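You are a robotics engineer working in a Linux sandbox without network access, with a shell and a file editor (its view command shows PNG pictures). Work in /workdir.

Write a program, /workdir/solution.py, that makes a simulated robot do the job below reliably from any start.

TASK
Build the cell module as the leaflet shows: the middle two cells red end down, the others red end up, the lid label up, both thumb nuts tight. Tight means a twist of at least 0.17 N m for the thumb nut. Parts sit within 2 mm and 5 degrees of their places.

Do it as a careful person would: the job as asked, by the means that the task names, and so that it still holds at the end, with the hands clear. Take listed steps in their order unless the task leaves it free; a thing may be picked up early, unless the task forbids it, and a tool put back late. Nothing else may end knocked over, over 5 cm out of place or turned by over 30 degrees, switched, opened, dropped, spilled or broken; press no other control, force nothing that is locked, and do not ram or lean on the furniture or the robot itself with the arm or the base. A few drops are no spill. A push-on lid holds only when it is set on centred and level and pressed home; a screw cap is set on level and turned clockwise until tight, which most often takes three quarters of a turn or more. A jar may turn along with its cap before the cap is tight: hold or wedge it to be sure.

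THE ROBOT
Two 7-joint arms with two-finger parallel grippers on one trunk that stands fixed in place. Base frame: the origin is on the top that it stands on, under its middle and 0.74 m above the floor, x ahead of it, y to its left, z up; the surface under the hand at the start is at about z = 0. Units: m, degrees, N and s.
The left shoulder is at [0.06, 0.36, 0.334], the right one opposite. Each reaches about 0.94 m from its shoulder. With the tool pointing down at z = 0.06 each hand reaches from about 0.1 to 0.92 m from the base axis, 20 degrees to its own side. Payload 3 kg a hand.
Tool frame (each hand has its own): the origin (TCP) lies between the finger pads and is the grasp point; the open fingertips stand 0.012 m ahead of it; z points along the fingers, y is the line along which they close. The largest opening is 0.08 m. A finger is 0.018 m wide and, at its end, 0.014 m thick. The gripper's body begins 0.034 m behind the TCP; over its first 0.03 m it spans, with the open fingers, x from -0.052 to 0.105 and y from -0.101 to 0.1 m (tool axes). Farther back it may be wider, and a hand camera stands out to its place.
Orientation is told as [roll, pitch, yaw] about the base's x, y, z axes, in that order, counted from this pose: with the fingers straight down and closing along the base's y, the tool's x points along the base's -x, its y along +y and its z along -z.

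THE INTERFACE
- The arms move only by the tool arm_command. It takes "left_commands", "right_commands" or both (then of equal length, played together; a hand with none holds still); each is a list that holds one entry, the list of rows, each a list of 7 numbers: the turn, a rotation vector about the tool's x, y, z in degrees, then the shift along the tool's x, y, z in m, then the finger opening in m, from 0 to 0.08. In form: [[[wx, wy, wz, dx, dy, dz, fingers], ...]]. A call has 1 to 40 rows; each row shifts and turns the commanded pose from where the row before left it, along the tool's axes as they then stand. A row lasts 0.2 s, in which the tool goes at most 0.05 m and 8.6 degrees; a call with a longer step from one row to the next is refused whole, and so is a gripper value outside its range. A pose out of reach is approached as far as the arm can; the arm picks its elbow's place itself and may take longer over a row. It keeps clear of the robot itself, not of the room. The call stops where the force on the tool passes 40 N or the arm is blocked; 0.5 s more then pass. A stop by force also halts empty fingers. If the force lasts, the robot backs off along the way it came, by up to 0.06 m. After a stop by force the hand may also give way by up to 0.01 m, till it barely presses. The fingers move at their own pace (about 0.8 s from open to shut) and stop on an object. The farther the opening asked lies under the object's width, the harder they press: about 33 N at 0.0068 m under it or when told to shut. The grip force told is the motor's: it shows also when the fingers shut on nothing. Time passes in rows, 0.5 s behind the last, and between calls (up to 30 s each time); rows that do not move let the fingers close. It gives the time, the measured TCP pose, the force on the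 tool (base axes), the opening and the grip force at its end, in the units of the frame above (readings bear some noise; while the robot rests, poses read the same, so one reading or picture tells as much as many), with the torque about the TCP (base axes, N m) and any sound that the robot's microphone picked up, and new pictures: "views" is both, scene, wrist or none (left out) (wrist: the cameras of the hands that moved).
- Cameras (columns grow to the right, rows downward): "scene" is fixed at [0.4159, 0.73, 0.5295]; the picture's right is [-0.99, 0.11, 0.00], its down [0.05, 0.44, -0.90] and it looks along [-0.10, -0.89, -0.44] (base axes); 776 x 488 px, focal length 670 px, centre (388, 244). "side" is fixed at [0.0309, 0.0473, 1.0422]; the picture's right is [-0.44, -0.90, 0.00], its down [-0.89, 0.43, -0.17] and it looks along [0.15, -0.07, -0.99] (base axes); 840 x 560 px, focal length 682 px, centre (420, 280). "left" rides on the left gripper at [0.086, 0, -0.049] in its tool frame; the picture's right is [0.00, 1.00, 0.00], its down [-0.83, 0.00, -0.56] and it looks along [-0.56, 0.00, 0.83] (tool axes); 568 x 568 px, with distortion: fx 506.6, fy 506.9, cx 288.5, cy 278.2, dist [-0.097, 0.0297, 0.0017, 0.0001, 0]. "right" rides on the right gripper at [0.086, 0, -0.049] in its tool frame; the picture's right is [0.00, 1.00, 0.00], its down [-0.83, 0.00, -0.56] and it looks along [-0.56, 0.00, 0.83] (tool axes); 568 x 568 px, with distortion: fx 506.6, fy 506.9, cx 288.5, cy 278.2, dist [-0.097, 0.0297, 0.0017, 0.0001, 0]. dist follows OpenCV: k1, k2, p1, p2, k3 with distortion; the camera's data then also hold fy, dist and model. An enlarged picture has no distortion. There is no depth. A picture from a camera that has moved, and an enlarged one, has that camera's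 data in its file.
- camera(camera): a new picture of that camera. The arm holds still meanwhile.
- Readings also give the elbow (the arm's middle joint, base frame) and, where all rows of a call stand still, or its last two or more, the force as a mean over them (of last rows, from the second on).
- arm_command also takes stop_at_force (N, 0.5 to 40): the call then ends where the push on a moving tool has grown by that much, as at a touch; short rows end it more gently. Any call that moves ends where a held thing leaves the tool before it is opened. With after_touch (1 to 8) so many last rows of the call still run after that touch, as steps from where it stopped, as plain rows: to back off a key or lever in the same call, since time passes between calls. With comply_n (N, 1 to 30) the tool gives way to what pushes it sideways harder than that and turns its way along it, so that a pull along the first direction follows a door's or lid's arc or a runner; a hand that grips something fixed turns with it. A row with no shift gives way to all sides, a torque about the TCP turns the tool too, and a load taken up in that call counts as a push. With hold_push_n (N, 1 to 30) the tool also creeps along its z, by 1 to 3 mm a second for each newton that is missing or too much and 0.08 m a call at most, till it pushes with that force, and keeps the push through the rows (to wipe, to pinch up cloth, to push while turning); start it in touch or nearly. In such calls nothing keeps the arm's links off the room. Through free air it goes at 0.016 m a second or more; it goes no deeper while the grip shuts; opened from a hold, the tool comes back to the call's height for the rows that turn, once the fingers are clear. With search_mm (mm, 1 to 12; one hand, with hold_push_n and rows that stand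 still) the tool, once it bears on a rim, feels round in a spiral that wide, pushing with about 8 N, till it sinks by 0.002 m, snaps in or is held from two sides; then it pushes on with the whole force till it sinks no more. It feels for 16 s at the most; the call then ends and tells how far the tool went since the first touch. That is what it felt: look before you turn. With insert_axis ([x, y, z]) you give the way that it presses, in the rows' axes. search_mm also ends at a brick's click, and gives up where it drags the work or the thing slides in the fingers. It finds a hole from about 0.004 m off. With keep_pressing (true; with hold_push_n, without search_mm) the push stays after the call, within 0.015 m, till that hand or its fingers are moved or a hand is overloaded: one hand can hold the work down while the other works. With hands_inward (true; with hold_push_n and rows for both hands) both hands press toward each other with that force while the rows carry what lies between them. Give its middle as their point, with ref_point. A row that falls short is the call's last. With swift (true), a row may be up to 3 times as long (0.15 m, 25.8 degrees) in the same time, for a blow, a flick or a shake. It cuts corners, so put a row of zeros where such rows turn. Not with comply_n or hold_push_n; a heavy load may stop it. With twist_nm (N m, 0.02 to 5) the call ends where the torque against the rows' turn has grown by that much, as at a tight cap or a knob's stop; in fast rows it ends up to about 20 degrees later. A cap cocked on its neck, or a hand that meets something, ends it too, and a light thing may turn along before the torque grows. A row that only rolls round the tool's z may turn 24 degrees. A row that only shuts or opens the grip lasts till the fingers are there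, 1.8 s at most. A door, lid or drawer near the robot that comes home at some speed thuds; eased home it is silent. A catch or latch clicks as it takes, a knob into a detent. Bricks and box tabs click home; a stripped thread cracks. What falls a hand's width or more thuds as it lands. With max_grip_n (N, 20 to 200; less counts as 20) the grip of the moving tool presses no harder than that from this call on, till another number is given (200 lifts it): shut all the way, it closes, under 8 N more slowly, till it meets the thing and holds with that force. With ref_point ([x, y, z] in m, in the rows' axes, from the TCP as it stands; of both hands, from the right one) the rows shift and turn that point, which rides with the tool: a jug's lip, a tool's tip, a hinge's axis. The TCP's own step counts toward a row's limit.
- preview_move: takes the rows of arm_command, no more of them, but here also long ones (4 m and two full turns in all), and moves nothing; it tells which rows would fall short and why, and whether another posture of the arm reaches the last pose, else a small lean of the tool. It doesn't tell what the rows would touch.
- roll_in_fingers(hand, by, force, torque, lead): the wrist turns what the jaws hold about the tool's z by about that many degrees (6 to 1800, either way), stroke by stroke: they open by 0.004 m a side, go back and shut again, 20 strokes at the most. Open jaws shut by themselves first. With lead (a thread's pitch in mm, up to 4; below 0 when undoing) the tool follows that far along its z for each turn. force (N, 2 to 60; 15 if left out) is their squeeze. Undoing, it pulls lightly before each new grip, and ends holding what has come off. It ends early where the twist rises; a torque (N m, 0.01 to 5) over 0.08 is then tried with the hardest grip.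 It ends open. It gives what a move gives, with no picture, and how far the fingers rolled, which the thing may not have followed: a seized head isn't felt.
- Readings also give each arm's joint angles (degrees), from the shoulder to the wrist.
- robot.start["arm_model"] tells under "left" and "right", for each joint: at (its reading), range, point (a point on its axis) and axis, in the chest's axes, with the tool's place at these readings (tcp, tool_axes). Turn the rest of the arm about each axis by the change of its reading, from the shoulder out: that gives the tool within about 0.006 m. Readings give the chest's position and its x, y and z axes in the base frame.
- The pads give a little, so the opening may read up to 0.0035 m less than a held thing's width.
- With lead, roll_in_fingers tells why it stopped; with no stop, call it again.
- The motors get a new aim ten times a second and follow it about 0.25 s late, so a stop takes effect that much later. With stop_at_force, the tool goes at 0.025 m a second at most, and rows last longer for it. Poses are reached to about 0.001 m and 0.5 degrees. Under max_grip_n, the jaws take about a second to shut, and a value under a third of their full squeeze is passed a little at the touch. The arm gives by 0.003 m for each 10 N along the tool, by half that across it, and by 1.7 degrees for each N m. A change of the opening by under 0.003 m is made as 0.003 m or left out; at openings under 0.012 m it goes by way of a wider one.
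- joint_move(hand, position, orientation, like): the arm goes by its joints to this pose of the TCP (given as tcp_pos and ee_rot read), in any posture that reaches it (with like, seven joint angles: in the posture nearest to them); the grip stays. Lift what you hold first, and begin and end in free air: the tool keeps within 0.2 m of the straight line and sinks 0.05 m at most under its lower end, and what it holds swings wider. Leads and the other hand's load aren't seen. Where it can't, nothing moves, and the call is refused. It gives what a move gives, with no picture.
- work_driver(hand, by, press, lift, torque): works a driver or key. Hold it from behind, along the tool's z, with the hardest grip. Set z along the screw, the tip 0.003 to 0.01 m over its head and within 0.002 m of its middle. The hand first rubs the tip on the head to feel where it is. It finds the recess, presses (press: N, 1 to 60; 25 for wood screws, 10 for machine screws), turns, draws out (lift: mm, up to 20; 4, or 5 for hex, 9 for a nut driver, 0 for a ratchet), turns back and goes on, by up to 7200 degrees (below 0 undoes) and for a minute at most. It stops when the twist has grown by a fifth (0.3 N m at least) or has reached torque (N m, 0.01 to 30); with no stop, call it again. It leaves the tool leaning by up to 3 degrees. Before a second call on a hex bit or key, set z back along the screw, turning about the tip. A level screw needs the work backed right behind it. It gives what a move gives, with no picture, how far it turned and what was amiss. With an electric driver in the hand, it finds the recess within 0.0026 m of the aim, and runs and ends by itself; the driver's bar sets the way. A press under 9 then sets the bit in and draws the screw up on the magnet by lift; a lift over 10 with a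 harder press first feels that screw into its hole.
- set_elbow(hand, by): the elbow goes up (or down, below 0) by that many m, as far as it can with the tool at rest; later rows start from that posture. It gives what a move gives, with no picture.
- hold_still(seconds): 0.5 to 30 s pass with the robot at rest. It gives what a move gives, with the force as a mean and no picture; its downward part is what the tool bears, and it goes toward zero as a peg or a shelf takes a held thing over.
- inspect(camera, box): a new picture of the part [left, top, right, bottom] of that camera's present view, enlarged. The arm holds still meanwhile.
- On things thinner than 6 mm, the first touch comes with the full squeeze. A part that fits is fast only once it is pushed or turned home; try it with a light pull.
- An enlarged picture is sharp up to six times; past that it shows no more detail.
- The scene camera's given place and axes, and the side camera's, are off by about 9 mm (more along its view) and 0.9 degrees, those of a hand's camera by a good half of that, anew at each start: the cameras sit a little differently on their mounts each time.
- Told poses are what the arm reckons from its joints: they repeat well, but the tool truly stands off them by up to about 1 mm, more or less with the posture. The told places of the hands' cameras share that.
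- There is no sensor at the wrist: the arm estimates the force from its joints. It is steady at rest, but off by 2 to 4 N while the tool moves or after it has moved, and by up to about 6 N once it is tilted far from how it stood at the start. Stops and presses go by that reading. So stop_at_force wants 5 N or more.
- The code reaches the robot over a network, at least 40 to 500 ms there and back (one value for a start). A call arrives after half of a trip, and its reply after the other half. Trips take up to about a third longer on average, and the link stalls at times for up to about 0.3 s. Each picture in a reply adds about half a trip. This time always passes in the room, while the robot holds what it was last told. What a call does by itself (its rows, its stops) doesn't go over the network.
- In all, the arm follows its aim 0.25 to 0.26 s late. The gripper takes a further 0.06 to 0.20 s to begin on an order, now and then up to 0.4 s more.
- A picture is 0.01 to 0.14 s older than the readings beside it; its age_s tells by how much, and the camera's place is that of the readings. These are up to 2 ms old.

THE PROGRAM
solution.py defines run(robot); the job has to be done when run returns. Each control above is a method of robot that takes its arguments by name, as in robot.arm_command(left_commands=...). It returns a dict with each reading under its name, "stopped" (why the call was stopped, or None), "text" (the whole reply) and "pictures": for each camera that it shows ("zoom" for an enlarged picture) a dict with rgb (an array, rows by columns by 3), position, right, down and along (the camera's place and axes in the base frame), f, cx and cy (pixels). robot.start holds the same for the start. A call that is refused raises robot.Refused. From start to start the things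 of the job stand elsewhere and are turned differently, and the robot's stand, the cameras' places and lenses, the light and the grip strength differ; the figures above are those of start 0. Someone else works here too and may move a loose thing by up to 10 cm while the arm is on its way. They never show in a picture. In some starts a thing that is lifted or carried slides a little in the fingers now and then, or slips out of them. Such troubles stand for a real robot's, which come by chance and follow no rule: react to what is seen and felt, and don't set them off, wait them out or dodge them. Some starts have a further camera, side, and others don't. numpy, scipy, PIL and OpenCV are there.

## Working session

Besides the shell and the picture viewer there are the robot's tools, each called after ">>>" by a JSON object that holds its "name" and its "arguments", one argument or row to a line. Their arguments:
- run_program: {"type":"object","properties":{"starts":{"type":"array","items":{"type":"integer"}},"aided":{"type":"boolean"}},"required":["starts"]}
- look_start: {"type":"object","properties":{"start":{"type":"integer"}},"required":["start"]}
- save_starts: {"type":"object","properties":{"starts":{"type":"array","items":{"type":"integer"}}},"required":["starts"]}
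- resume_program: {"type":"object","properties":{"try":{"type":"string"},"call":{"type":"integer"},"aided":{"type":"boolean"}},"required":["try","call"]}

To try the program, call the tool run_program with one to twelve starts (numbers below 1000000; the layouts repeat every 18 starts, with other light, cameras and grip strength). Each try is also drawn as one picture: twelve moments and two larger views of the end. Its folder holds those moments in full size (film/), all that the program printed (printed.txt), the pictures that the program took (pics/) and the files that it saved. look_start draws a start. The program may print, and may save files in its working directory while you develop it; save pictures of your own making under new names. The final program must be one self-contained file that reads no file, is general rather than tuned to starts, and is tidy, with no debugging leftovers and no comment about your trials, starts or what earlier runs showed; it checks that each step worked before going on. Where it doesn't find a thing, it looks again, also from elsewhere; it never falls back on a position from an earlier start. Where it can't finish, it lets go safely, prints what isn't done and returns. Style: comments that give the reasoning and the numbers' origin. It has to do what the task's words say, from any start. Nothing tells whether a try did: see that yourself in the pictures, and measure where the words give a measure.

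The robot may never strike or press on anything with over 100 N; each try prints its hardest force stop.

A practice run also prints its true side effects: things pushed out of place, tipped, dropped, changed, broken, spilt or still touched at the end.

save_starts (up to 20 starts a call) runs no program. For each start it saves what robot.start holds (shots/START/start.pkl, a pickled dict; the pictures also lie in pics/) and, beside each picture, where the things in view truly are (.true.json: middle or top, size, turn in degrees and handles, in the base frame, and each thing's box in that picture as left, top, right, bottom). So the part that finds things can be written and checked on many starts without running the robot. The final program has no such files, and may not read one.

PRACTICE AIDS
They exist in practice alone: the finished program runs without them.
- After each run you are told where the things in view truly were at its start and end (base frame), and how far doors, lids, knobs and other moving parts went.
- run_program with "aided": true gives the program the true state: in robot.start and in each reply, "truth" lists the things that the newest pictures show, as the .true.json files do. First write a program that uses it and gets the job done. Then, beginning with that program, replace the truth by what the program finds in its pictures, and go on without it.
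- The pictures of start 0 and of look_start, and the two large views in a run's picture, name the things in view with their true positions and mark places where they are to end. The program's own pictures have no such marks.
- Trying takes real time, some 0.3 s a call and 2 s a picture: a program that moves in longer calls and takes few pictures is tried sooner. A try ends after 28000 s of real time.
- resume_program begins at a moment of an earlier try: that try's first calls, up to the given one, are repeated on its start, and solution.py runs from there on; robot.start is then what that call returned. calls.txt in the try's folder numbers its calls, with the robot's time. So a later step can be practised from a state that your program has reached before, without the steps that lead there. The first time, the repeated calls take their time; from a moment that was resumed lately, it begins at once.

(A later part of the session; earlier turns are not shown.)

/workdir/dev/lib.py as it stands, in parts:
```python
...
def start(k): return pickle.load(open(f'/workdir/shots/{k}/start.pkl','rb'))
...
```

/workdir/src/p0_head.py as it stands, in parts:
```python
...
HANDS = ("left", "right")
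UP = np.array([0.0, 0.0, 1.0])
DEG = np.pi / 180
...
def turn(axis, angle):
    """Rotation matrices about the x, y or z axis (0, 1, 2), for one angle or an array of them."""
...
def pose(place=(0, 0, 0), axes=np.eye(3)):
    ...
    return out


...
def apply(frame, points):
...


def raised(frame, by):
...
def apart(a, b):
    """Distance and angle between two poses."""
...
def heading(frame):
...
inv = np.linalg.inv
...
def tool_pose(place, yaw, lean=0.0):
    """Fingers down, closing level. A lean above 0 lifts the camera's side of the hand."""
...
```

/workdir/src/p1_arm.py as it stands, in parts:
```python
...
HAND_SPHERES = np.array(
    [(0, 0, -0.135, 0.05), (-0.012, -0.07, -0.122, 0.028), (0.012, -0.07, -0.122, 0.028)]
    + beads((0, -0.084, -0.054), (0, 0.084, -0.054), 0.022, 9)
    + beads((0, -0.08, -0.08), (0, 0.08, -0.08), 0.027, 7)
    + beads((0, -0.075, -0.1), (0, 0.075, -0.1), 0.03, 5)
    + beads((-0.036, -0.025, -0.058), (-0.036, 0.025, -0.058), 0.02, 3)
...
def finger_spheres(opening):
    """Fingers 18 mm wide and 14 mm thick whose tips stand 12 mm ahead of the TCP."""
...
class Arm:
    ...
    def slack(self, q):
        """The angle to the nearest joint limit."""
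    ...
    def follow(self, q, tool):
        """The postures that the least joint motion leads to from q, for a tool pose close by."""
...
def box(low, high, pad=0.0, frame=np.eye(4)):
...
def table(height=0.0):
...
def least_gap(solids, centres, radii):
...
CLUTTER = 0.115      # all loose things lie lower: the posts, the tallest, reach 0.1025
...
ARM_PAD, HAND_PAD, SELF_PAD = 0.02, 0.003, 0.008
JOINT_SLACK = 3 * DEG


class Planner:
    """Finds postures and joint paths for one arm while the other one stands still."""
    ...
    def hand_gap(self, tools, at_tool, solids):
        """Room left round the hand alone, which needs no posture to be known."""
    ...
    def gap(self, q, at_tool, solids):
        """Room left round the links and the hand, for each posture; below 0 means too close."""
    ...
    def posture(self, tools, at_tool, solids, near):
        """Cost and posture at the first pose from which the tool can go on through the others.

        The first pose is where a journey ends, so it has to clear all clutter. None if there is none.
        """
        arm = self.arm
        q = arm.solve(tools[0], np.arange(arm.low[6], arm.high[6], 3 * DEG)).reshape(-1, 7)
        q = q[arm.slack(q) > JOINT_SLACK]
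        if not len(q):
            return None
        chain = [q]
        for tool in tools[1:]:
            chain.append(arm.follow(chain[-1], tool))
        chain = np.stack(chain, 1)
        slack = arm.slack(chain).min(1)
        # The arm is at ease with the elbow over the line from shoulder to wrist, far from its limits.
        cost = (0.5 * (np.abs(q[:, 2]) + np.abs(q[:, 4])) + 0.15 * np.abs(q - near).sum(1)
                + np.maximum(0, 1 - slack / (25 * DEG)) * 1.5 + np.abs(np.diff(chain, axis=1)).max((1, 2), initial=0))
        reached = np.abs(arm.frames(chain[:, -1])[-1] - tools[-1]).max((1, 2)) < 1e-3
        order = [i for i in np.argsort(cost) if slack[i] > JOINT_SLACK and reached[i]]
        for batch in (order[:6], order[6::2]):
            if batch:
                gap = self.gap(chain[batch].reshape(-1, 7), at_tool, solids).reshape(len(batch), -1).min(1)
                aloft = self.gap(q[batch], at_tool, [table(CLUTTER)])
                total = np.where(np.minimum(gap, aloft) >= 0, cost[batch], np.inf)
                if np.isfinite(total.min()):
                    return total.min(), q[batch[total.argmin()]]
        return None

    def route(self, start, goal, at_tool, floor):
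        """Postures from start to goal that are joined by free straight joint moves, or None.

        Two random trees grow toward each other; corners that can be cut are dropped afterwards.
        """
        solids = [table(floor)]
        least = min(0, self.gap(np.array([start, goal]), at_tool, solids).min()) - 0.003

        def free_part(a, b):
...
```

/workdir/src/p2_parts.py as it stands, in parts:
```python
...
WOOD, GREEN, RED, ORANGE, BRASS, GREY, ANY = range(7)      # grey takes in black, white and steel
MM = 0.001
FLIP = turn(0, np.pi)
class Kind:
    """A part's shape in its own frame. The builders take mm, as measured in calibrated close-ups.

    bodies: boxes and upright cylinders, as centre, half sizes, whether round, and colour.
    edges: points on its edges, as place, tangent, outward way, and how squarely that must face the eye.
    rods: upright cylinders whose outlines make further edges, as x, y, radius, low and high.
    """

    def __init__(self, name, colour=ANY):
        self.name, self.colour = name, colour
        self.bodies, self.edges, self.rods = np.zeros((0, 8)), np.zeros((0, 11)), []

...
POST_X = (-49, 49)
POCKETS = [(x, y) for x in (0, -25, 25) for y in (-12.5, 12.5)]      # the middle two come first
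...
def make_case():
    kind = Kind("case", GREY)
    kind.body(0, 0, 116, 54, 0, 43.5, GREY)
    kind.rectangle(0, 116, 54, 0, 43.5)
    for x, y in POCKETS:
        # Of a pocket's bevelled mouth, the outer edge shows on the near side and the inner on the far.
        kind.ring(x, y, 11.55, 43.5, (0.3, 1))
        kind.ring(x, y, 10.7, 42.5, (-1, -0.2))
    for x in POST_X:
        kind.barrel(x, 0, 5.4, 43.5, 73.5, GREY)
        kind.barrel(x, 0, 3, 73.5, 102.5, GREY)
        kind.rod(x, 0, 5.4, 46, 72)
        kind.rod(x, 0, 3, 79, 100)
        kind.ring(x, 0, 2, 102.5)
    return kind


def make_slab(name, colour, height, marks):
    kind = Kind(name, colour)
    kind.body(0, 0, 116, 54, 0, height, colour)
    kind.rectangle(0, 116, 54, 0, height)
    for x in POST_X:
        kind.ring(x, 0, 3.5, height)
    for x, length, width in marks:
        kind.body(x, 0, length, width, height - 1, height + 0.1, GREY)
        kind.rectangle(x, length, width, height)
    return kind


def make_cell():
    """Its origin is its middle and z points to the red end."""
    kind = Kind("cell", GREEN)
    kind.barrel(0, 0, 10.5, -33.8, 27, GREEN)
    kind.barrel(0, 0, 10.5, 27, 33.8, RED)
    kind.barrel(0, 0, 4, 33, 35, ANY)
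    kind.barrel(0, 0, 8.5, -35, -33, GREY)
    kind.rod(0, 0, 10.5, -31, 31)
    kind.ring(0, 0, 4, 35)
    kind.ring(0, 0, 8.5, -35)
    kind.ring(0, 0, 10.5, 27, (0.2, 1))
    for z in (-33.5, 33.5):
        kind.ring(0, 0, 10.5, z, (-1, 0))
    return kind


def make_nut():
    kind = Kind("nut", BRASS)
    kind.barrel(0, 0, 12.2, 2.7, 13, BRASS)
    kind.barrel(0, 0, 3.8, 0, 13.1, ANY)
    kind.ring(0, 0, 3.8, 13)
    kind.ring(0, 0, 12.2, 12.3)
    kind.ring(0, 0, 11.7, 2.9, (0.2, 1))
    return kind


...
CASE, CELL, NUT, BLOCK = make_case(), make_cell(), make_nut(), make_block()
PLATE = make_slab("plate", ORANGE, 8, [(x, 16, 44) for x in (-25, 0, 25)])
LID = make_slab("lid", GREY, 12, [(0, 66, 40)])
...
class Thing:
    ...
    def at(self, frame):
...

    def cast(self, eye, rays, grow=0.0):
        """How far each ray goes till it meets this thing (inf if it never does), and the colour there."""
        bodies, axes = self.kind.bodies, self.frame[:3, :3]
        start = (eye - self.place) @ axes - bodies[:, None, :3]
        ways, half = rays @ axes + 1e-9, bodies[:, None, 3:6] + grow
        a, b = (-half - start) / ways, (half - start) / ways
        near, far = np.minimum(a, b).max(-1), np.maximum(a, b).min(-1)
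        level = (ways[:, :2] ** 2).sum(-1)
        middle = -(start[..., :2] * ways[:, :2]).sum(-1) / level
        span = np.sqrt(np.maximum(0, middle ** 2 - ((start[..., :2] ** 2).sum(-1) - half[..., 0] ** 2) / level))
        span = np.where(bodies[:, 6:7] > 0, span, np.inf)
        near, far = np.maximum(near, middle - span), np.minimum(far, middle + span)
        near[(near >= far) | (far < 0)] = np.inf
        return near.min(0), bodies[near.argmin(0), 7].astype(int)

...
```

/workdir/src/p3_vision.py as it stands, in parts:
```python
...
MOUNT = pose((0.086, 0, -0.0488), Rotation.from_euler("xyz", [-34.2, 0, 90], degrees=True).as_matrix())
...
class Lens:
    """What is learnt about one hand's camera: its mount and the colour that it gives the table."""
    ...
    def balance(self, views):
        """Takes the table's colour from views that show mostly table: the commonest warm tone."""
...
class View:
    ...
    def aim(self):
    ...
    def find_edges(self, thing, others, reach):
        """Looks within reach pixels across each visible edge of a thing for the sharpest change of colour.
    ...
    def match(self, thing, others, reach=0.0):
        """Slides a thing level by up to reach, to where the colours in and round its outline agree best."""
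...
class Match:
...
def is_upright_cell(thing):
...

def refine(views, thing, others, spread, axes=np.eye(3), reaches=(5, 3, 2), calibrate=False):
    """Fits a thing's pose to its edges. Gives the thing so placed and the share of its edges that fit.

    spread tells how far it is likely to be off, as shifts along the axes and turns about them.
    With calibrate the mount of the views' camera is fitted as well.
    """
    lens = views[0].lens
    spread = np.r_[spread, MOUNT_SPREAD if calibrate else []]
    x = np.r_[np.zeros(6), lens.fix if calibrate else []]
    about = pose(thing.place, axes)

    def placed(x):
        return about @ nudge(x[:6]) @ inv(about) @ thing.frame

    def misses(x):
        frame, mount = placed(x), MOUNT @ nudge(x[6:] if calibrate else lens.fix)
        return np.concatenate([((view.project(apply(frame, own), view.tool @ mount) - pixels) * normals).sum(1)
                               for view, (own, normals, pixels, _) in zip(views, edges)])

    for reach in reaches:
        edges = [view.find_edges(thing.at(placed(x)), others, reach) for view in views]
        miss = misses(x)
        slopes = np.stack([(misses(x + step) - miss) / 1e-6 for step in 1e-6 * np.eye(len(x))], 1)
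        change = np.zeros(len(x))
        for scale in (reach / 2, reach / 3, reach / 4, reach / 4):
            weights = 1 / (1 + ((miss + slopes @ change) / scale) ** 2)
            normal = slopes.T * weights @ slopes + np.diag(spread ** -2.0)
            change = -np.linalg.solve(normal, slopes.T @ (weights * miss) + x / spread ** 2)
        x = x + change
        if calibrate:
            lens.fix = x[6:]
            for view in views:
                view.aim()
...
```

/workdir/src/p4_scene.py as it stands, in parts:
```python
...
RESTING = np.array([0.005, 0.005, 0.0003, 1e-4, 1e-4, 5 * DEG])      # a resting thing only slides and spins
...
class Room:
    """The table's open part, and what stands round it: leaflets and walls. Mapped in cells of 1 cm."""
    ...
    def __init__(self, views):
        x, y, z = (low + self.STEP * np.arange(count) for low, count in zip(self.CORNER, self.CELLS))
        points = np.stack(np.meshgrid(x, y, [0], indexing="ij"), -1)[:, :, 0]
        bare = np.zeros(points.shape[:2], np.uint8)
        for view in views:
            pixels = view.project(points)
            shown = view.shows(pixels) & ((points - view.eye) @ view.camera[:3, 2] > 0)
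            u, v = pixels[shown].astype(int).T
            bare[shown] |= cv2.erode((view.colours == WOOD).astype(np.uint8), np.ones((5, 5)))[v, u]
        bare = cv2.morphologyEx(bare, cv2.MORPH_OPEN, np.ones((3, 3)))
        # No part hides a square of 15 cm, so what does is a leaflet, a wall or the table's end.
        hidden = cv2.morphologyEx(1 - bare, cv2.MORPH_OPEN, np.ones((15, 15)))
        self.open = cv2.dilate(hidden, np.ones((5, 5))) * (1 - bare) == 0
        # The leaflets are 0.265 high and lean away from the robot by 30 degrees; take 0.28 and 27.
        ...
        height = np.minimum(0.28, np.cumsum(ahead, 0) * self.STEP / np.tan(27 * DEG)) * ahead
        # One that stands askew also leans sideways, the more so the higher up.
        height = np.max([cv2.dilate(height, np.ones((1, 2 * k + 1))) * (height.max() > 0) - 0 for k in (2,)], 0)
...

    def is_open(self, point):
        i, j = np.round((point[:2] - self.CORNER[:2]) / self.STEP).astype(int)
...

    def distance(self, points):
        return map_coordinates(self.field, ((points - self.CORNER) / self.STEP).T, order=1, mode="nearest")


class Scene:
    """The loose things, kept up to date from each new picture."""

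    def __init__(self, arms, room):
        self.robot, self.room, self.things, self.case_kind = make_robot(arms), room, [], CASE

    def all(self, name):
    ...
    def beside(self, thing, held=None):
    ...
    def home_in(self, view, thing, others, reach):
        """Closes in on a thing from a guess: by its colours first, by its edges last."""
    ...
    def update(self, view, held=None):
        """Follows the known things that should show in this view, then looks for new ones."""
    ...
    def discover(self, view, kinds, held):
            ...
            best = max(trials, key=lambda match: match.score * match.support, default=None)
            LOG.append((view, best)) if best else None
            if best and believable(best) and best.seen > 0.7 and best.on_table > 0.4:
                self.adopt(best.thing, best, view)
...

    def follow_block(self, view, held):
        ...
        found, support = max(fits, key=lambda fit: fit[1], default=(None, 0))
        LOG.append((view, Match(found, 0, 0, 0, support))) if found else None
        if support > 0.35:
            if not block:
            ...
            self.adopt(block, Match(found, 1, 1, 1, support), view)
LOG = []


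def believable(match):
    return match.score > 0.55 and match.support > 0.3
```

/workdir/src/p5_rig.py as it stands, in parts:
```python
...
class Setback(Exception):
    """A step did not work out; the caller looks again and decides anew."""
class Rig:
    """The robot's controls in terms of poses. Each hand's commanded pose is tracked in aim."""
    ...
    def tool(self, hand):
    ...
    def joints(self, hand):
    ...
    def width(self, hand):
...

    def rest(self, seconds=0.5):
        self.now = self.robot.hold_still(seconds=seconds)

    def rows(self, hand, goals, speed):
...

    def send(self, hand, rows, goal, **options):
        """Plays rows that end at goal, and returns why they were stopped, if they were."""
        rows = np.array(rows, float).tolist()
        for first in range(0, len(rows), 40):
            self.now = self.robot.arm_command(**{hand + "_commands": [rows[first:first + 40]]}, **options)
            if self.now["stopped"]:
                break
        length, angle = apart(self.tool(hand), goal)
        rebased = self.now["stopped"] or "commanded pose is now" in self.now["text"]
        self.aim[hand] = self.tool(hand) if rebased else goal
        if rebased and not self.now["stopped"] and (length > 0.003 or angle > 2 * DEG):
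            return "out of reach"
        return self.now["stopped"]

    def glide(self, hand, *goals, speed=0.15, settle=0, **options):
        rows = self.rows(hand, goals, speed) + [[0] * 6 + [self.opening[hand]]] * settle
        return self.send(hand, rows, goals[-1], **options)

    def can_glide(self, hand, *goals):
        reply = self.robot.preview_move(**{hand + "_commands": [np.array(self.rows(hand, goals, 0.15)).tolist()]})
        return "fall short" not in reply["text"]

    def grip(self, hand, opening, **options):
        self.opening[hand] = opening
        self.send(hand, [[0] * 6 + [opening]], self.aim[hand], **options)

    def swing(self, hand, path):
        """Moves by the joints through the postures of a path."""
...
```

View /workdir/v/m.png

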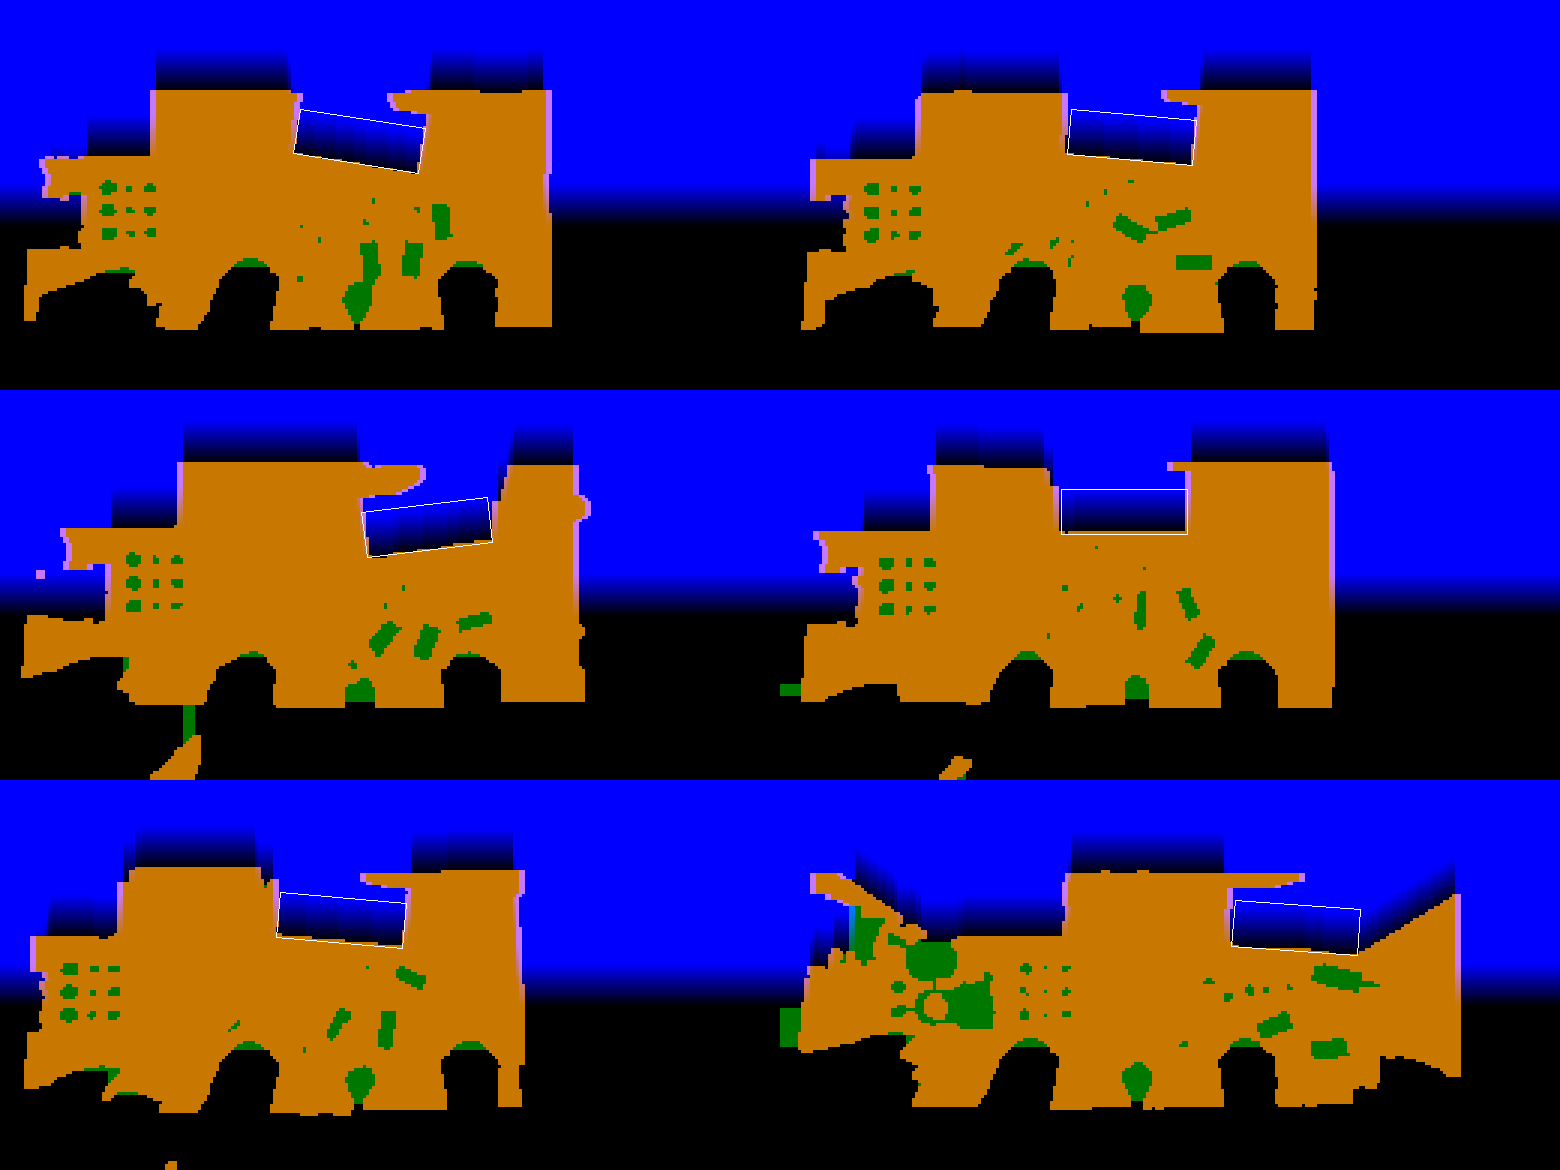

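```bash
cd /workdir && python3 - <<'E'
p='src/p1_arm.py'; s=open(p).read()
a=s.index('    def route(self')
s=s[:a]+'''    def route(self, start, goal, at_tool):
        """Postures from start to goal that are joined by free straight joint moves, or None.

        Wide berths are tried first. Near its ends a path may be as tight as the ends are.
        """
        for berth in (0.025, 0.01, 0.0):
            solids = [table(CLUTTER - berth)]
            ends = np.array([start, goal])
            at_ends = self.gap(ends, at_tool, solids)

            def free_part(a, b):
                steps = np.linspace(a, b, int(np.abs(b - a).max() / (3 * DEG)) + 2)
                eased = (at_ends + 0.04 * np.abs(steps[:, None] - ends).max(2)).min(1)
                blocked = np.flatnonzero(self.gap(steps, at_tool, solids) < np.minimum(berth, eased) - 0.004)
                return (b, True) if not len(blocked) else (steps[max(0, blocked[0] - 3)], False)

            for path in self.arches(start, goal):
                if all(free_part(a, b)[1] for a, b in zip(path, path[1:])):
                    return path
            path = self.explore(start, goal, free_part)
            if path:
                return path
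        return None

    def arches(self, start, goal):
        """The plain ways: straight on, or over a raised midpoint."""
        yield [start, goal]
        middle = (start + goal)[None] / 2
        for _ in range(4):
            middle = self.arm.follow(middle, raised(self.arm.frames(middle[0])[-1], 0.04))
            if self.arm.slack(middle[0]) > JOINT_SLACK:
                yield [start, middle[0], goal]

    def explore(self, start, goal, free_part):
        """Two random trees grow toward each other; corners that can be cut are dropped afterwards."""

        def grow(tree, toward):
            branch = min(tree, key=lambda b: np.abs(b[-1] - toward).sum())
            end, arrived = free_part(branch[-1], toward)
            tree.append(branch + [end])
            return tree[-1], arrived

        trees, found = ([[start]], [[goal]]), []
        for i in range(250):
            sample = np.clip(start + DICE.random() * (goal - start) + DICE.normal(0, 0.2 + i / 200, 7),
                             self.arm.low + JOINT_SLACK, self.arm.high - JOINT_SLACK)
            one = grow(trees[i % 2], sample)[0]
            two, arrived = grow(trees[1 - i % 2], one[-1])
            if arrived:
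                found = one + two[-2::-1] if i % 2 == 0 else two + one[-2::-1]
                break
        path = found[:1]
        while len(found) > 1:
            ahead = next(k for k in range(len(found) - 1, 0, -1) if k == 1 or free_part(found[0], found[k])[1])
            found = found[ahead:]
            path.append(found[0])
        return path
'''
s=s.replace("JOINT_SLACK = 3 * DEG\n","JOINT_SLACK = 3 * DEG\nDICE = np.random.default_rng(0)\n")
s=s.replace('''        cost = (0.5 * (np.abs(q[:, 2]) + np.abs(q[:, 4])) + 0.15''','''        # A wrist that is turned over takes long, wide ways to get to.
        cost = (0.5 * np.abs(q[:, 2]) + 0.5 * np.abs(q[:, 4]) + 2 * (np.abs(q[:, 4]) > 120 * DEG)
                + 0.15''')
open(p,'w').write(s)

p='src/p2_parts.py'; s=open(p).read()
s=s.replace('''    def cast(self, eye''','''    def distance(self, points):
        """From points to its surface, less a margin for how well its place is known."""
        out = np.linalg.norm(points - self.place, axis=1) - self.kind.radius
        near, bodies = out < 0.09, self.kind.bodies[:, None]
        own = np.abs((points[near] - self.place) @ self.frame[:3, :3] - bodies[..., :3])
        own[..., :2] = np.where(bodies[..., 6:7] > 0, np.hypot(own[..., :1], own[..., 1:2]) * (1, 0), own[..., :2])
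        out[near] = np.linalg.norm(np.maximum(own - bodies[..., 3:6], 0), axis=2).min(0)
        return out - min(self.error, 0.008) / 2

    def cast(self, eye''')
s=s.replace('''    def __init__(self, name, colour=ANY):
        self.name, self.colour = name, colour
''','''    def __init__(self, name, colour=ANY, width=0.0, is_round=False):
        self.name, self.colour, self.width, self.is_round = name, colour, width * MM, is_round
''').replace('Kind("case", GREY)','Kind("case", GREY, 10.8)      # it is carried by the sleeve of a post').replace('Kind(name, colour)','Kind(name, colour, 54)').replace('Kind("cell", GREEN)','Kind("cell", GREEN, 21, True)').replace('Kind("nut", BRASS)','Kind("nut", BRASS, 24.4, True)')
s=s.replace('''    bodies: boxes and''','''    width: what the fingers close on.
    bodies: boxes and''')
open(p,'w').write(s)

p='src/p3_vision.py'; s=open(p).read()
s=s.replace('''def refine(views, thing, others, spread, axes=np.eye(3), reaches=(5, 3, 2), calibrate=False):
    """Fits a thing's pose to its edges. Gives the thing so placed and the share of its edges that fit.

    spread tells how far it is likely to be off, as shifts along the axes and turns about them.
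    With calibrate the mount of the views' camera is fitted as well.
    """
    lens = views[0].lens
''','''def refine(views, thing, others, spread, reaches=(5, 3, 2), about=None, sightings=None):
    """Fits a thing's pose to its edges. Gives the thing so placed and the share of its edges that fit.

    spread tells how far it is likely to be off, as shifts along the axes of the frame about, and turns
    round them. Given where it seems to be in each view (sightings), the camera's mount is fitted too.
    """
    lens, calibrate = views[0].lens, sightings is not None
''').replace("    about = pose(thing.place, axes)\n","    about = pose(thing.place) if about is None else about\n")
s=s.replace('''        edges = [view.find_edges(thing.at(placed(x)), others, reach) for view in views]
''','''        guesses, sightings = sightings or [thing.at(placed(x))] * len(views), None
        edges = [view.find_edges(guess, others, reach) for view, guess in zip(views, guesses)]
''').replace("for scale in (reach / 2, reach / 3, reach / 4, reach / 4):","for scale in (np.inf, reach / 2, reach / 3, reach / 4, reach / 4):")
open(p,'w').write(s)

p='src/p4_scene.py'; s=open(p).read()
a=s.index("        # One that stands askew"); b=s.index("    def is_open")
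s=s[:a]+'''        height = cv2.dilate(height, np.ones((1, 5)))      # one that stands askew also leans sideways
        self.field = distance_transform_edt(z >= height[..., None]) * self.STEP - 0.008

        def table_end(places, shown):
            """Where most rows of the map that reach farthest leave the table."""
            ends = np.where(shown, places, -np.inf).max(1)
            return np.median(ends[ends > ends.max() - 0.08])

        # A wall is taken to stand wherever the table ends, or is lost from sight, ahead and at the sides.
        self.solids = [self, box((table_end(x, bare.T), -3, -1), (3, 3, 3), 0.012),
                       box((-3, -3, -1), (3, -table_end(-y, bare), 3), 0.012),
                       box((-3, table_end(y, bare), -1), (3, 3, 3), 0.012)]
        self.points = points[cv2.erode(self.open.astype(np.uint8), np.ones((9, 9))) > 0]

'''+s[b:]
s=s.replace('''            LOG.append((view, best)) if best else None
''','').replace('''        LOG.append((view, Match(found, 0, 0, 0, support))) if found else None
''','').replace("LOG = []\n","")
s=s.replace("if best and believable(best) and best.seen > 0.7 and best.on_table > 0.4:","if best and best.score > 0.62 and best.support > 0.3 and best.seen > 0.7 and best.on_table > 0.4:")
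s=s.replace("return match.score > 0.55 and match.support > 0.3","return match.score > 0.5 and match.support > 0.2")
open(p,'w').write(s)

p='src/p5_rig.py'; s=open(p).read()
s=s.replace('''    def rest(self, seconds=0.5):
        self.now = self.robot.hold_still(seconds=seconds)
''','''    def twist(self, hand):
        return self.now[hand + "_torque"][2]

    def rest(self):
        self.now = self.robot.hold_still(seconds=0.5)

    def picture(self, hand):
        self.rest()
        return self.robot.camera(camera=hand)["pictures"][hand]
''')
a=s.index("    def send("); b=s.index("    def swing(")
s=s[:a]+'''    def send(self, hand, rows, goal, **options):
        """Plays rows that end at goal, and returns why they didn't get there, if they didn't."""
        rows = np.array(rows, float).tolist()
        for first in range(0, len(rows), 40):
            self.now = self.robot.arm_command(**{hand + "_commands": [rows[first:first + 40]]}, **options)
            if self.now["stopped"]:
                break
        length, angle = apart(self.tool(hand), goal)
        fault = self.now["stopped"] or ("it fell short" if length > 0.008 or angle > 4 * DEG else None)
        self.aim[hand] = self.tool(hand) if fault or "commanded pose is now" in self.now["text"] else goal
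        return fault

    def glide(self, hand, *goals, speed=0.12, **options):
        return self.send(hand, self.rows(hand, goals, speed), goals[-1], **options)

    def roll(self, hand, angle, feed=0.0, **options):
        """Turns the tool about its z and feeds it along that; such rows may turn by 24 degrees."""
        count = int(np.ceil(abs(angle) / (22.6 * DEG)))
        rows = [[0, 0, angle / DEG / count, 0, 0, feed / count, self.opening[hand]]] * count
        return self.send(hand, rows, self.aim[hand] @ pose(UP * feed, turn(2, angle)), **options)

    def grip(self, hand, opening):
        self.opening[hand] = opening
        self.send(hand, [[0] * 6 + [opening]], self.aim[hand])

'''+s[b:]
open(p,'w').write(s)
E
cat > src/p6_plan.py <<'E'


# ---------------------------------------------------------------- choosing grasps and postures

@dataclass(eq=False)
class Seat:
    """Where a part belongs in the case's frame, and how far above that it may be let go."""
    name: str
    kind: Kind
    frame: np.ndarray
    drops: tuple
    turned: float = 0.0      # of a nut: how far it has been screwed on


PITCH, THREAD = 0.001, 0.006      # a nut takes the thread 6 mm above the lid and sinks 1 mm a turn


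def leaflet_seats():
    """The seats in the leaflet's order.

    A cell is let go 18 mm deep in its pocket, since the fingers must stay above its neighbours.
    """
    cells = [Seat(f"cell {k + 1}", CELL, pose(np.array([x, y, 38.5]) * MM, FLIP if x == 0 else np.eye(3)), (0.022, 0.03))
             for k, (x, y) in enumerate(POCKETS)]
    slabs = [Seat(f"the {kind.name}", kind, pose(UP * z), (0.0,)) for kind, z in ((PLATE, 0.0735), (LID, 0.0815))]
    nuts = [Seat(f"nut {k + 1}", NUT, pose((x * MM, 0, 0.0935)), (THREAD,)) for k, x in enumerate(POST_X)]
    return cells + slabs + nuts


@dataclass
class Stand:
    """A way to work at one spot: tool poses from aloft down to the work, and both arms' postures."""
    hand: str
    tools: np.ndarray
    q: np.ndarray
    park: np.ndarray
    cost: float
    sweep: float = 0.0       # how far the tool can then turn clockwise

    @property
    def work(self):
        return self.tools[-1]


OTHER = dict(zip(HANDS, HANDS[::-1]))
# An idle arm folds up over its foot. If the other one has to reach round it, it stands up straight.
PARKS = np.array([[0, -30, 0, -100, 0, 70, 45]] + [[a, -3, 0, -35, 0, 90, 45] for a in (0, 45, -45, 90, -90)]) * DEG
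# A lean of the tool costs accuracy, so it is used only where the upright tool doesn't fit.
LEANS = np.array([0, 10, -10, 20, -20, 30, 40, 50]) * DEG
SPINS = np.arange(0, 360, 15) * DEG


def open_for(kind, placing=False):
    """The opening that leaves a thing some room: less is needed to let go than to come down round it."""
    return kind.width + (0.007 if placing else 0.016)


def spins(kind):
    return SPINS if kind.is_round else np.array([0, np.pi])


def grasps(thing, seat):
    """Groups of tool poses that take a thing, best first. The poses of a group all give the same hold."""
    kind, place = thing.kind, thing.place
    bottom = apply(thing.frame, kind.corners)[:, 2].min()

    def low_over(spot, yaws, lean):
        # The fingertips' lower corner stays 1.5 mm above what the thing lies on.
        height = bottom + 0.0015 + 0.012 * np.cos(lean) + 0.009 * abs(np.sin(lean))
        return [tool_pose((*spot(yaw)[:2], height), yaw, lean) for yaw in yaws]

    def along(by):
        return lambda yaw: place - by * turn(2, yaw)[:, 0]

    if is_upright_cell(thing):
        # Taken 7 mm under its top end, it can go deep into a pocket between other cells.
        for lean in LEANS:
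            yield [tool_pose(place + UP * 0.028, yaw, lean) for yaw in SPINS]
    elif kind is CELL:
        # A lying cell is taken near the end that is to be on top, with the camera on that side.
        tail = -thing.frame[:3, 2] * seat.frame[2, 2]
        for lean in np.array([-20, -10, 0]) * DEG:
            yield low_over(along(0.024), [np.arctan2(tail[1], tail[0])], lean)
    elif kind is NUT:
        for lean in LEANS:
            yield low_over(along(0), SPINS, lean)
    elif kind.name == "case":
        # Closing along its length, the pads bear the overhang's weight by pressure and not by friction.
        for lean, askew in itertools.product(LEANS, np.array([90, -90, 60, -60, 120, -120, 30, -30, 150, -150]) * DEG):
            yield [thing.frame @ pose(axes=turn(2, yaw)) @ tool_pose((0.049, 0, 0.074), askew, lean)
                   for yaw in (0, np.pi)]
    else:
        choices = itertools.product(np.array([0, 15, -15, 30, -30, 42, -42, 48, -48]) * MM, LEANS)
        for by, lean in sorted(choices, key=lambda c: abs(c[0] - 0.002) / 0.015 + abs(c[1]) / (10 * DEG)):
            yield low_over(along(by), heading(thing.frame) + spins(kind), lean)


def descent(tool, load):
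    """Tool poses straight down to this one, from where hand and load clear all clutter by 1 cm."""
    shape = np.vstack([HAND_SPHERES, finger_spheres(0.08)])
    low = (apply(tool, shape[:, :3])[:, 2] - shape[:, 3]).min()
    rise = CLUTTER + 0.01 - min(low, apply(tool @ load.frame, load.kind.corners)[:, 2].min())
    return np.array([raised(tool, by) for by in np.linspace(max(rise, 0.02), 0, int(max(rise, 0) / 0.03) + 2)])


def load_spheres(load):
    """Spheres that wrap a thing, in the frame that it is given in."""
    low, high = load.kind.corners[0], load.kind.corners[-1]
    counts = np.ceil((high - low) / 0.025).astype(int)
    cells = [np.linspace(a, b, 2 * n + 1)[1::2] for a, b, n in zip(low, high, counts)]
    centres = apply(load.frame, np.array(list(itertools.product(*cells))))
    return np.c_[centres, np.full(len(centres), 0.013)]


class Chooser:
    """Decides which hand does a step, and how. A load is a thing given in the tool's frame."""

    def __init__(self, rig, scene):
        self.rig, self.scene, self.barred = rig, scene, []

    def planner(self, hand, other_q):
        arms = self.rig.arms
        return Planner(arms[hand], arms[OTHER[hand]], other_q, self.scene.room.solids)

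    def stand(self, hand, chains, opening, solids, sweep=0.0, hasty=False):
        """The best of some descents that the arm can make, or None. With hasty, any that will do."""
        rig, fingers, solids = self.rig, finger_spheres(opening), [table(), *solids]
        turns = pose(axes=turn(2, np.linspace(0, sweep, int(sweep / (15 * DEG)) + 1)[1:]))
        chains = [chain for chain in chains if not any(
            hand == barred.hand and np.less(apart(chain[-1], barred.work), (0.01, 20 * DEG)).all() for barred in self.barred)]
        crowded = chains and np.linalg.norm((chains[0][-1, :3, 3] - rig.arms[OTHER[hand]].foot)[:2]) < 0.35
        for k, park in enumerate(PARKS if crowded else PARKS[:1]):
            planner, found = self.planner(hand, park), []
            for chain in chains:
                tools = np.concatenate([chain, chain[-1] @ turns])
                if planner.hand_gap(tools, fingers, solids).min() < 0:
                    continue
                posture = planner.posture(tools, fingers, solids, rig.joints(hand))
                if posture:
                    room = planner.hand_gap(tools, fingers, solids[1:]).min()
                    found.append(Stand(hand, chain, posture[1], park,
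                                       posture[0] + 2 * max(0, 1 - room / 0.012) + 0.5 * (k > 0), sweep))
                    if hasty:
                        break
            if found:
                return min(found, key=lambda stand: stand.cost)
        return None

    def placing(self, hand, load, frame, solids, sweep=0.0, angles=None, hasty=False):
        """How a hand can bring its load down to a pose, turned in any way that comes to the same."""
        angles = spins(load.kind) if angles is None else angles
        tools = [pose(frame[:3, 3], turn(2, angle) @ frame[:3, :3]) @ inv(load.frame) for angle in angles]
        return self.stand(hand, [descent(tool, load) for tool in tools], open_for(load.kind, True), solids, sweep, hasty)

    def seating(self, hand, load, seat, case, solids, hasty=False):
        """How a hand can bring its load to a seat. A nut needs an upright tool with room to turn."""
        sweeps = (0,)
        if load.kind is NUT:
            sweeps = np.array([270, 180, 120, 90] if load.frame[2, 2] < -np.cos(5 * DEG) else []) * DEG
        for drop, sweep in itertools.product(seat.drops, sweeps[::-1][:1] if hasty else sweeps):
            stand = self.placing(hand, load, raised(case.frame @ seat.frame, drop), solids, sweep, hasty=hasty)
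            if stand:
                return stand
        return None

    def picking(self, hands, thing, seat, solids, onward, groups=None):
        """How to take a thing so that onward(hand, load) finds a way on. Gives the stand and the load."""
        for tools in itertools.islice(grasps(thing, seat), groups):
            load, found = thing.at(inv(tools[0]) @ thing.frame), []
            for hand in hands:
                stand = self.stand(hand, [descent(tool, thing.at(inv(tool) @ thing.frame)) for tool in tools],
                                   open_for(thing.kind), solids)
                after = stand and onward(hand, load)
                if after:
                    found.append(replace(stand, cost=stand.cost + after.cost))
            if found:
                stand = min(found, key=lambda stand: stand.cost)
                return stand, thing.at(inv(stand.work) @ thing.frame)
        return None

    def direct(self, hands, thing, seat, case):
        """A pick from which the thing can go straight on to its seat.

        A slab is only seated if it is held near its middle and nearly upright: then both holes line up.
        """
        solids = [other for other in self.scene.things if other is not thing]
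        return self.picking(hands, thing, seat, solids,
                            lambda hand, load: self.seating(hand, load, seat, case, solids, hasty=True),
                            groups=None if thing.kind is CELL else 1 if thing.kind is NUT else 9)

    def free_spots(self, kind, axes, height, near, solids):
        """Poses on the bare table with room round them, the roomiest near a point first."""
        points = self.scene.room.points[::3]
        points = points[(np.linalg.norm(points - near, axis=1) < 0.4) & (points[:, 0] > 0.1)]
        yaws = (0,) if kind.is_round else np.arange(0, 180, 30) * DEG
        frames = np.concatenate([pose(points + UP * height, turn(2, yaw) @ axes) for yaw in yaws])
        shape = load_spheres(Thing(kind, np.eye(4)))
        room = least_gap([*solids, self.scene.robot, *self.scene.room.solids], apply(frames, shape[:, :3]), shape[:, 3])
        # The arms have the most freedom well clear of their own columns and of the trunk.
        columns = [arm.foot for arm in self.rig.arms.values()] + [np.zeros(3)]
        cramped = np.maximum(0, 0.28 - cdist(frames[:, :3, 3], columns).min(1))
        cost = 0.15 * np.linalg.norm(frames[:, :3, 3] - near, axis=1) - np.minimum(room, 0.05) + 0.5 * cramped
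        chosen = []
        for k in np.argsort(cost):
            if room[k] > 0.012 and all(np.greater(apart(frames[k], f), (0.04, 40 * DEG)).any() for f in chosen):
                chosen.append(frames[k])
                yield frames[k]
                if len(chosen) == 12:
                    return

    def workable(self, hands, case, seats):
        """Whether each seat of a case that stands so can be served by some hand in its best hold."""
        solids = [thing for thing in self.scene.things if thing.kind.name not in ("case", "cell")]
        for seat in seats:
            part = Thing(seat.kind, seat.frame)
            load = part.at(inv(next(grasps(part, seat))[0]) @ part.frame)
            if not any(self.seating(hand, load, seat, case, [case, *solids], hasty=True) for hand in hands):
                return False
        return True

    def viewpoint(self, hands, point, distance, yaws, leans=(0, 20 * DEG), upward=0.0):
        """A stand whose camera has a point at some distance, upward (an angle) of the picture's middle."""
        seen = apply(MOUNT, distance * np.array([[0, -np.sin(upward), np.cos(upward)]]))[0]
        for lean in leans:
            tools = [tool_pose(point, yaw, lean) @ pose(-seen) for yaw in yaws]
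            found = [self.stand(hand, [tool[None] for tool in tools], 0.08, []) for hand in hands]
            if any(found):
                return min(filter(None, found), key=lambda stand: stand.cost)
        return None
E
cat > src/p7_job.py <<'E'


# ---------------------------------------------------------------- the job

class GiveUp(Exception):
    """The job can't be finished."""


HELD = np.array([0.003, 0.0004, 0.002, 0.3 * DEG, 3 * DEG, 0.3 * DEG])      # pads leave a load only their plane
SEATED = np.array([0.002, 0.002, 0.004, 1 * DEG, 1 * DEG, 2 * DEG])
TOUCH = 9      # N: a guarded move ends here, clear of the 2 to 4 N by which the force reading wanders


class Job:
    def __init__(self, robot):
        self.rig = Rig(robot)
        self.lenses = {hand: Lens(robot.start["pictures"][hand]) for hand in HANDS}
        self.scene = Scene(self.rig.arms, UnseenRoom(self.rig))
        self.choose = Chooser(self.rig, self.scene)
        self.seats, self.filled = leaflet_seats(), []
        self.hands = []                      # those whose camera is calibrated
        self.busy, self.load = "right", None
        self.last_seen = {}                  # for each kind, where to begin a search for it

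    # ---- moving

    def travel(self, hand, q):
        rig = self.rig
        if np.abs(rig.joints(hand) - q).max() < 1.5 * DEG:
            return
        at_tool = finger_spheres(rig.width(hand))
        if self.load and hand == self.busy:
            at_tool = np.vstack([at_tool, load_spheres(self.load)])
        path = self.choose.planner(hand, rig.joints(OTHER[hand])).route(rig.joints(hand), q, at_tool)
        if not path:
            raise Setback("no free way was found")
        rig.swing(hand, path)

    def go(self, stand):
        """Takes up a stand's first pose. One that turns out to be out of bounds isn't chosen again."""
        self.travel(OTHER[stand.hand], stand.park)
        try:
            self.travel(stand.hand, stand.q)
        except Setback:
            self.choose.barred.append(stand)
            raise

    def move(self, hand, *goals, **options):
        fault = self.rig.glide(hand, *goals, **options)
        if fault:
            raise Setback(f"a move was stopped: {fault}")

    def rise(self, hand):
        """Lifts a hand, and what it holds, straight up out of the clutter."""
        load = self.load if self.load and hand == self.busy else Thing(NUT, pose((0, 0, -0.02)))
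        top = descent(self.rig.aim[hand], load)[0]
        if top[2, 3] - self.rig.aim[hand][2, 3] > 0.021:
            self.move(hand, top, speed=0.1)

    # ---- looking

    def snap(self, hand):
        picture = self.rig.picture(hand)
        return View(picture, self.rig.tool(hand), self.rig.width(hand), self.lenses[hand])

    def look(self, hand):
        view, held = self.snap(hand), None
        if self.load and hand == self.busy:
            self.check_hold()
            held = self.see_load(view)
        self.scene.update(view, held)
        return view, held

    def check_hold(self):
        if abs(self.rig.width(self.busy) - self.load.kind.width) > 0.004:
            raise Setback(f"the {self.load.kind.name} is not in the fingers")

    def see_load(self, view):
        """Measures how the load sits in the fingers; it may have slid or swung between the pads."""
        def fit(guess):
            return refine([view], self.load.at(view.tool @ guess), [], HELD, (10, 6, 4, 3, 2), view.tool)

        held, support = fit(self.load.frame)
        if support < 0.5:
            slides = itertools.product((0, -0.004, 0.004), (0, 0.004, 0.008), np.array([0, -7, 7, -15, 15]) * DEG)
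            held, support = max((fit(pose((x, 0, z), turn(1, tilt)) @ self.load.frame) for x, z, tilt in slides),
                                key=lambda found: found[1])
        if support > 0.25:
            self.load.frame = inv(view.tool) @ held.frame
        self.load.trust = support
        return self.load.at(view.tool @ self.load.frame)

    def observe(self, point, distance, yaws=SPINS[::2]):
        """Looks at a point, if some hand can. A slab in the fingers leaves only the picture's top free."""
        hands = [self.busy] if self.load else self.hands
        upward = 20 * DEG if self.load and self.load.kind in (PLATE, LID) else 0
        stand = self.choose.viewpoint(hands, point, distance * (1.3 if upward else 1), yaws, upward=upward)
        if stand:
            self.go(stand)
            self.look(stand.hand)

    def find(self, name, fits=lambda thing: True):
        """The known things of a kind. If there are none, it looks round, from where one was last."""
        def known():
            return [thing for thing in self.scene.all(name) if fits(thing)]

        def spots():
            centre, points = self.last_seen.get(name, self.last_seen["case"]), self.scene.room.points
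            points = points[np.linalg.norm(points - self.last_seen["case"], axis=1) < 0.6]
            yield centre
            for _ in range(2):
                visited = []
                for point in points[np.argsort(np.linalg.norm(points - centre, axis=1))]:
                    if all(np.linalg.norm(point - other) > 0.22 for other in visited):
                        visited.append(point)
                        yield point

        for spot in spots():
            if known():
                break
            # Each look comes from another side, since things hide one another.
            self.observe(spot, 0.36, DICE.choice(SPINS) + SPINS[:12:2])
        if not known():
            raise GiveUp(f"no {name} was found")
        self.last_seen[name] = known()[0].place * (1, 1, 0)
        return known()

    def case(self):
        return self.find("case")[0]

    def see_case(self, view, held):
        """The case as this very view has it, even if only an end of it shows beside the load."""
        known = self.scene.all("case")
        if not known:
            raise Setback("the case is not where it was")
        case = known[0]
        others = self.scene.beside(case, held)
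        if view.match(case, others).seen > 0.05:
            found, support = refine([view], case, others, RESTING, (10, 6, 4, 3, 2))
            if support < 0.3 or view.match(found, others).score < 0.5:
                self.scene.things.remove(case)
                raise Setback("the case is not where it was")
            case.frame = found.frame
        return case

    # ---- getting to know the table

    def survey(self):
        """Each hand looks all round from high up; then the cameras are calibrated and the map is drawn."""
        rig, scene, views = self.rig, self.scene, []
        for hand in HANDS:
            self.move(hand, pose((-0.05, 0, max(0, 0.4 - rig.aim[hand][2, 3]))) @ rig.aim[hand])
        for hand, aside in (("right", 0.03), ("left", -0.16)):
            spot = tool_pose(rig.arms[hand].foot + (0.31, aside, 0.42), 0)
            stand = self.choose.stand(hand, [spot[None]], 0.08, [])
            if not stand:
                raise GiveUp("there is no room to look round")
            own = []
            for last in (140, 70, 0, -70, -140):      # a picture spans some 70 degrees of the table
                self.go(replace(stand, q=np.r_[stand.q[:6], last * DEG]))
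                own.append(self.snap(hand))
            self.lenses[hand].balance(own)
            views += own
        scene.room, scene.things = Room(views), []
        for view in views:
            scene.update(view, only=[[CASE, LID], [PLATE]])
        self.hands, self.last_seen["case"] = list(HANDS), np.array([0.25, 0, 0])
        self.case()
        self.hands = []
        for hand in HANDS[::-1]:
            views += self.calibrate(hand)
        if not self.hands:
            raise Setback("no camera could be calibrated")
        for view in views:
            view.aim()
        scene.room, scene.things = Room(views[:10]), []
        for view in views:
            if any(view.lens is self.lenses[hand] for hand in self.hands):
                scene.update(view)

    def calibrate(self, hand):
        """Fits a camera's mount to views of one large part from several sides, and gives those views."""
        scene = self.scene
        for target in scene.all("case")[:1] + scene.all("plate")[:1] + scene.all("lid")[:1]:
            middle, stands = apply(target.frame, target.kind.corners).mean(0), []
            for k, side in enumerate(np.arange(4) * np.pi / 2):
                stands.append(self.choose.viewpoint([hand], middle, (0.22, 0.28)[k % 2], side + SPINS[:3] - SPINS[1])
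                              or self.choose.viewpoint([hand], middle, 0.34, side + SPINS[:5] - SPINS[2]))
            stands = sorted(filter(None, stands), key=lambda stand: stand.q[6])
            if len(stands) < 3:
                continue
            views, sightings, others = [], [], [scene.robot]
            for stand in stands:
                self.go(stand)
                view = self.snap(hand)
                # An uncalibrated camera misjudges the height too.
                seen = scene.home_in(view, target, others, 0.03).thing
                seen, support = refine([view], seen, others, SEATED * 4, (12, 8, 5, 3, 2))
                if support > 0.35:
                    views.append(view)
                    sightings.append(seen)
            if len(views) > 2 and refine(views, target, others, RESTING * (3, 3, 1, 1, 1, 1), (2, 3, 2, 2),
                                         sightings=sightings)[1] > 0.5:
                self.hands.append(hand)
                return views
            self.lenses[hand].fix = np.zeros(6)
        return []

    # ---- picking and placing

    def pick(self, thing, stand, load):
        rig, hand = self.rig, stand.hand
        planned, self.busy = thing.frame, hand
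        self.last_seen[thing.kind.name] = thing.place * (1, 1, 0)
        rig.grip(hand, open_for(thing.kind))
        self.go(stand)
        self.look(hand)
        if thing not in self.scene.things or np.linalg.norm(thing.place - planned[:3, 3]) > 0.012:
            raise Setback(f"the {thing.kind.name} is not where it was")
        tools = descent(thing.frame @ inv(load.frame), load)
        self.check_room(stand, tools, open_for(thing.kind), self.scene.beside(thing)[1:])
        self.move(hand, tools[0])
        if rig.glide(hand, tools[-1], stop_at_force=TOUCH) and rig.tool(hand)[2, 3] > tools[-1][2, 3] + 0.003:
            self.choose.barred.append(stand)
            raise Setback(f"the fingers met something on the way to the {thing.kind.name}")
        self.load = thing.at(inv(tools[-1]) @ thing.frame @ np.eye(4))
        self.load.frame = inv(pose(rig.tool(hand)[:3, 3] * UP + tools[-1][:3, 3] * (1, 1, 0), tools[-1][:3, :3])) @ thing.frame
        self.scene.things.remove(thing)
        rig.grip(hand, 0)
        self.check_hold()
        self.rise(hand)
        self.check_hold()

    def check_room(self, stand, tools, opening, things):
        planner = self.choose.planner(stand.hand, stand.park)
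        if planner.hand_gap(tools, finger_spheres(opening), things).min() < -0.002:
            raise Setback("a closer look shows too little room for the hand")

    def let_go(self):
        hand, kind, self.load = self.busy, self.load.kind, None
        self.rig.grip(hand, open_for(kind, True))
        self.rise(hand)

    def fetch(self, seat):
        """Takes a part for a seat: in a hold that can seat it, or else in one that can move it."""
        case, choose = self.case(), self.choose
        parts = self.find(seat.kind.name, lambda thing: thing.frame[2, 2] * seat.frame[2, 2] > -0.5
                          and np.linalg.norm(thing.place - case.place) < 0.8)
        # Standing cells go before lying ones, and the part with the most room round it goes first.
        parts = sorted(parts, key=lambda thing: -round(abs(thing.frame[2, 2])))
        for part in parts:
            plan = choose.direct(self.hands, part, seat, case)
            if plan:
                return self.pick(part, *plan)
        for part in parts:
            solids = self.scene.beside(part)[1:]
            plan = choose.picking(self.hands, part, seat, solids, lambda hand, load: self.resting(hand, load, seat, part))
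            if plan:
                return self.pick(part, *plan)
        if not choose.barred:
            raise GiveUp(f"no hand can take a part for {seat.name}")
        choose.barred.clear()

    def resting(self, hand, load, seat, gone=None):
        """A stand to put a load on the table so that it can be taken again in a better hold."""
        choose, kind, case = self.choose, load.kind, self.case()
        if kind is CELL and seat.frame[2, 2] < 0:
            return None      # a cell can't stand on its button
        solids = self.scene.beside(gone)[1:]
        near = (gone.place if gone else self.rig.aim[hand][:3, 3]) * (1, 1, 0)
        for frame in choose.free_spots(kind, np.eye(3), -kind.corners[0, 2], near, solids):
            stand = choose.placing(hand, load, frame, solids)
            if stand and (choose.workable(self.hands, Thing(kind, frame, 0), self.seats[len(self.filled):])
                          if kind.name == "case" else choose.direct(self.hands, Thing(kind, frame), seat, case)):
                return stand
        return None
E
```

```text
(no output)
```

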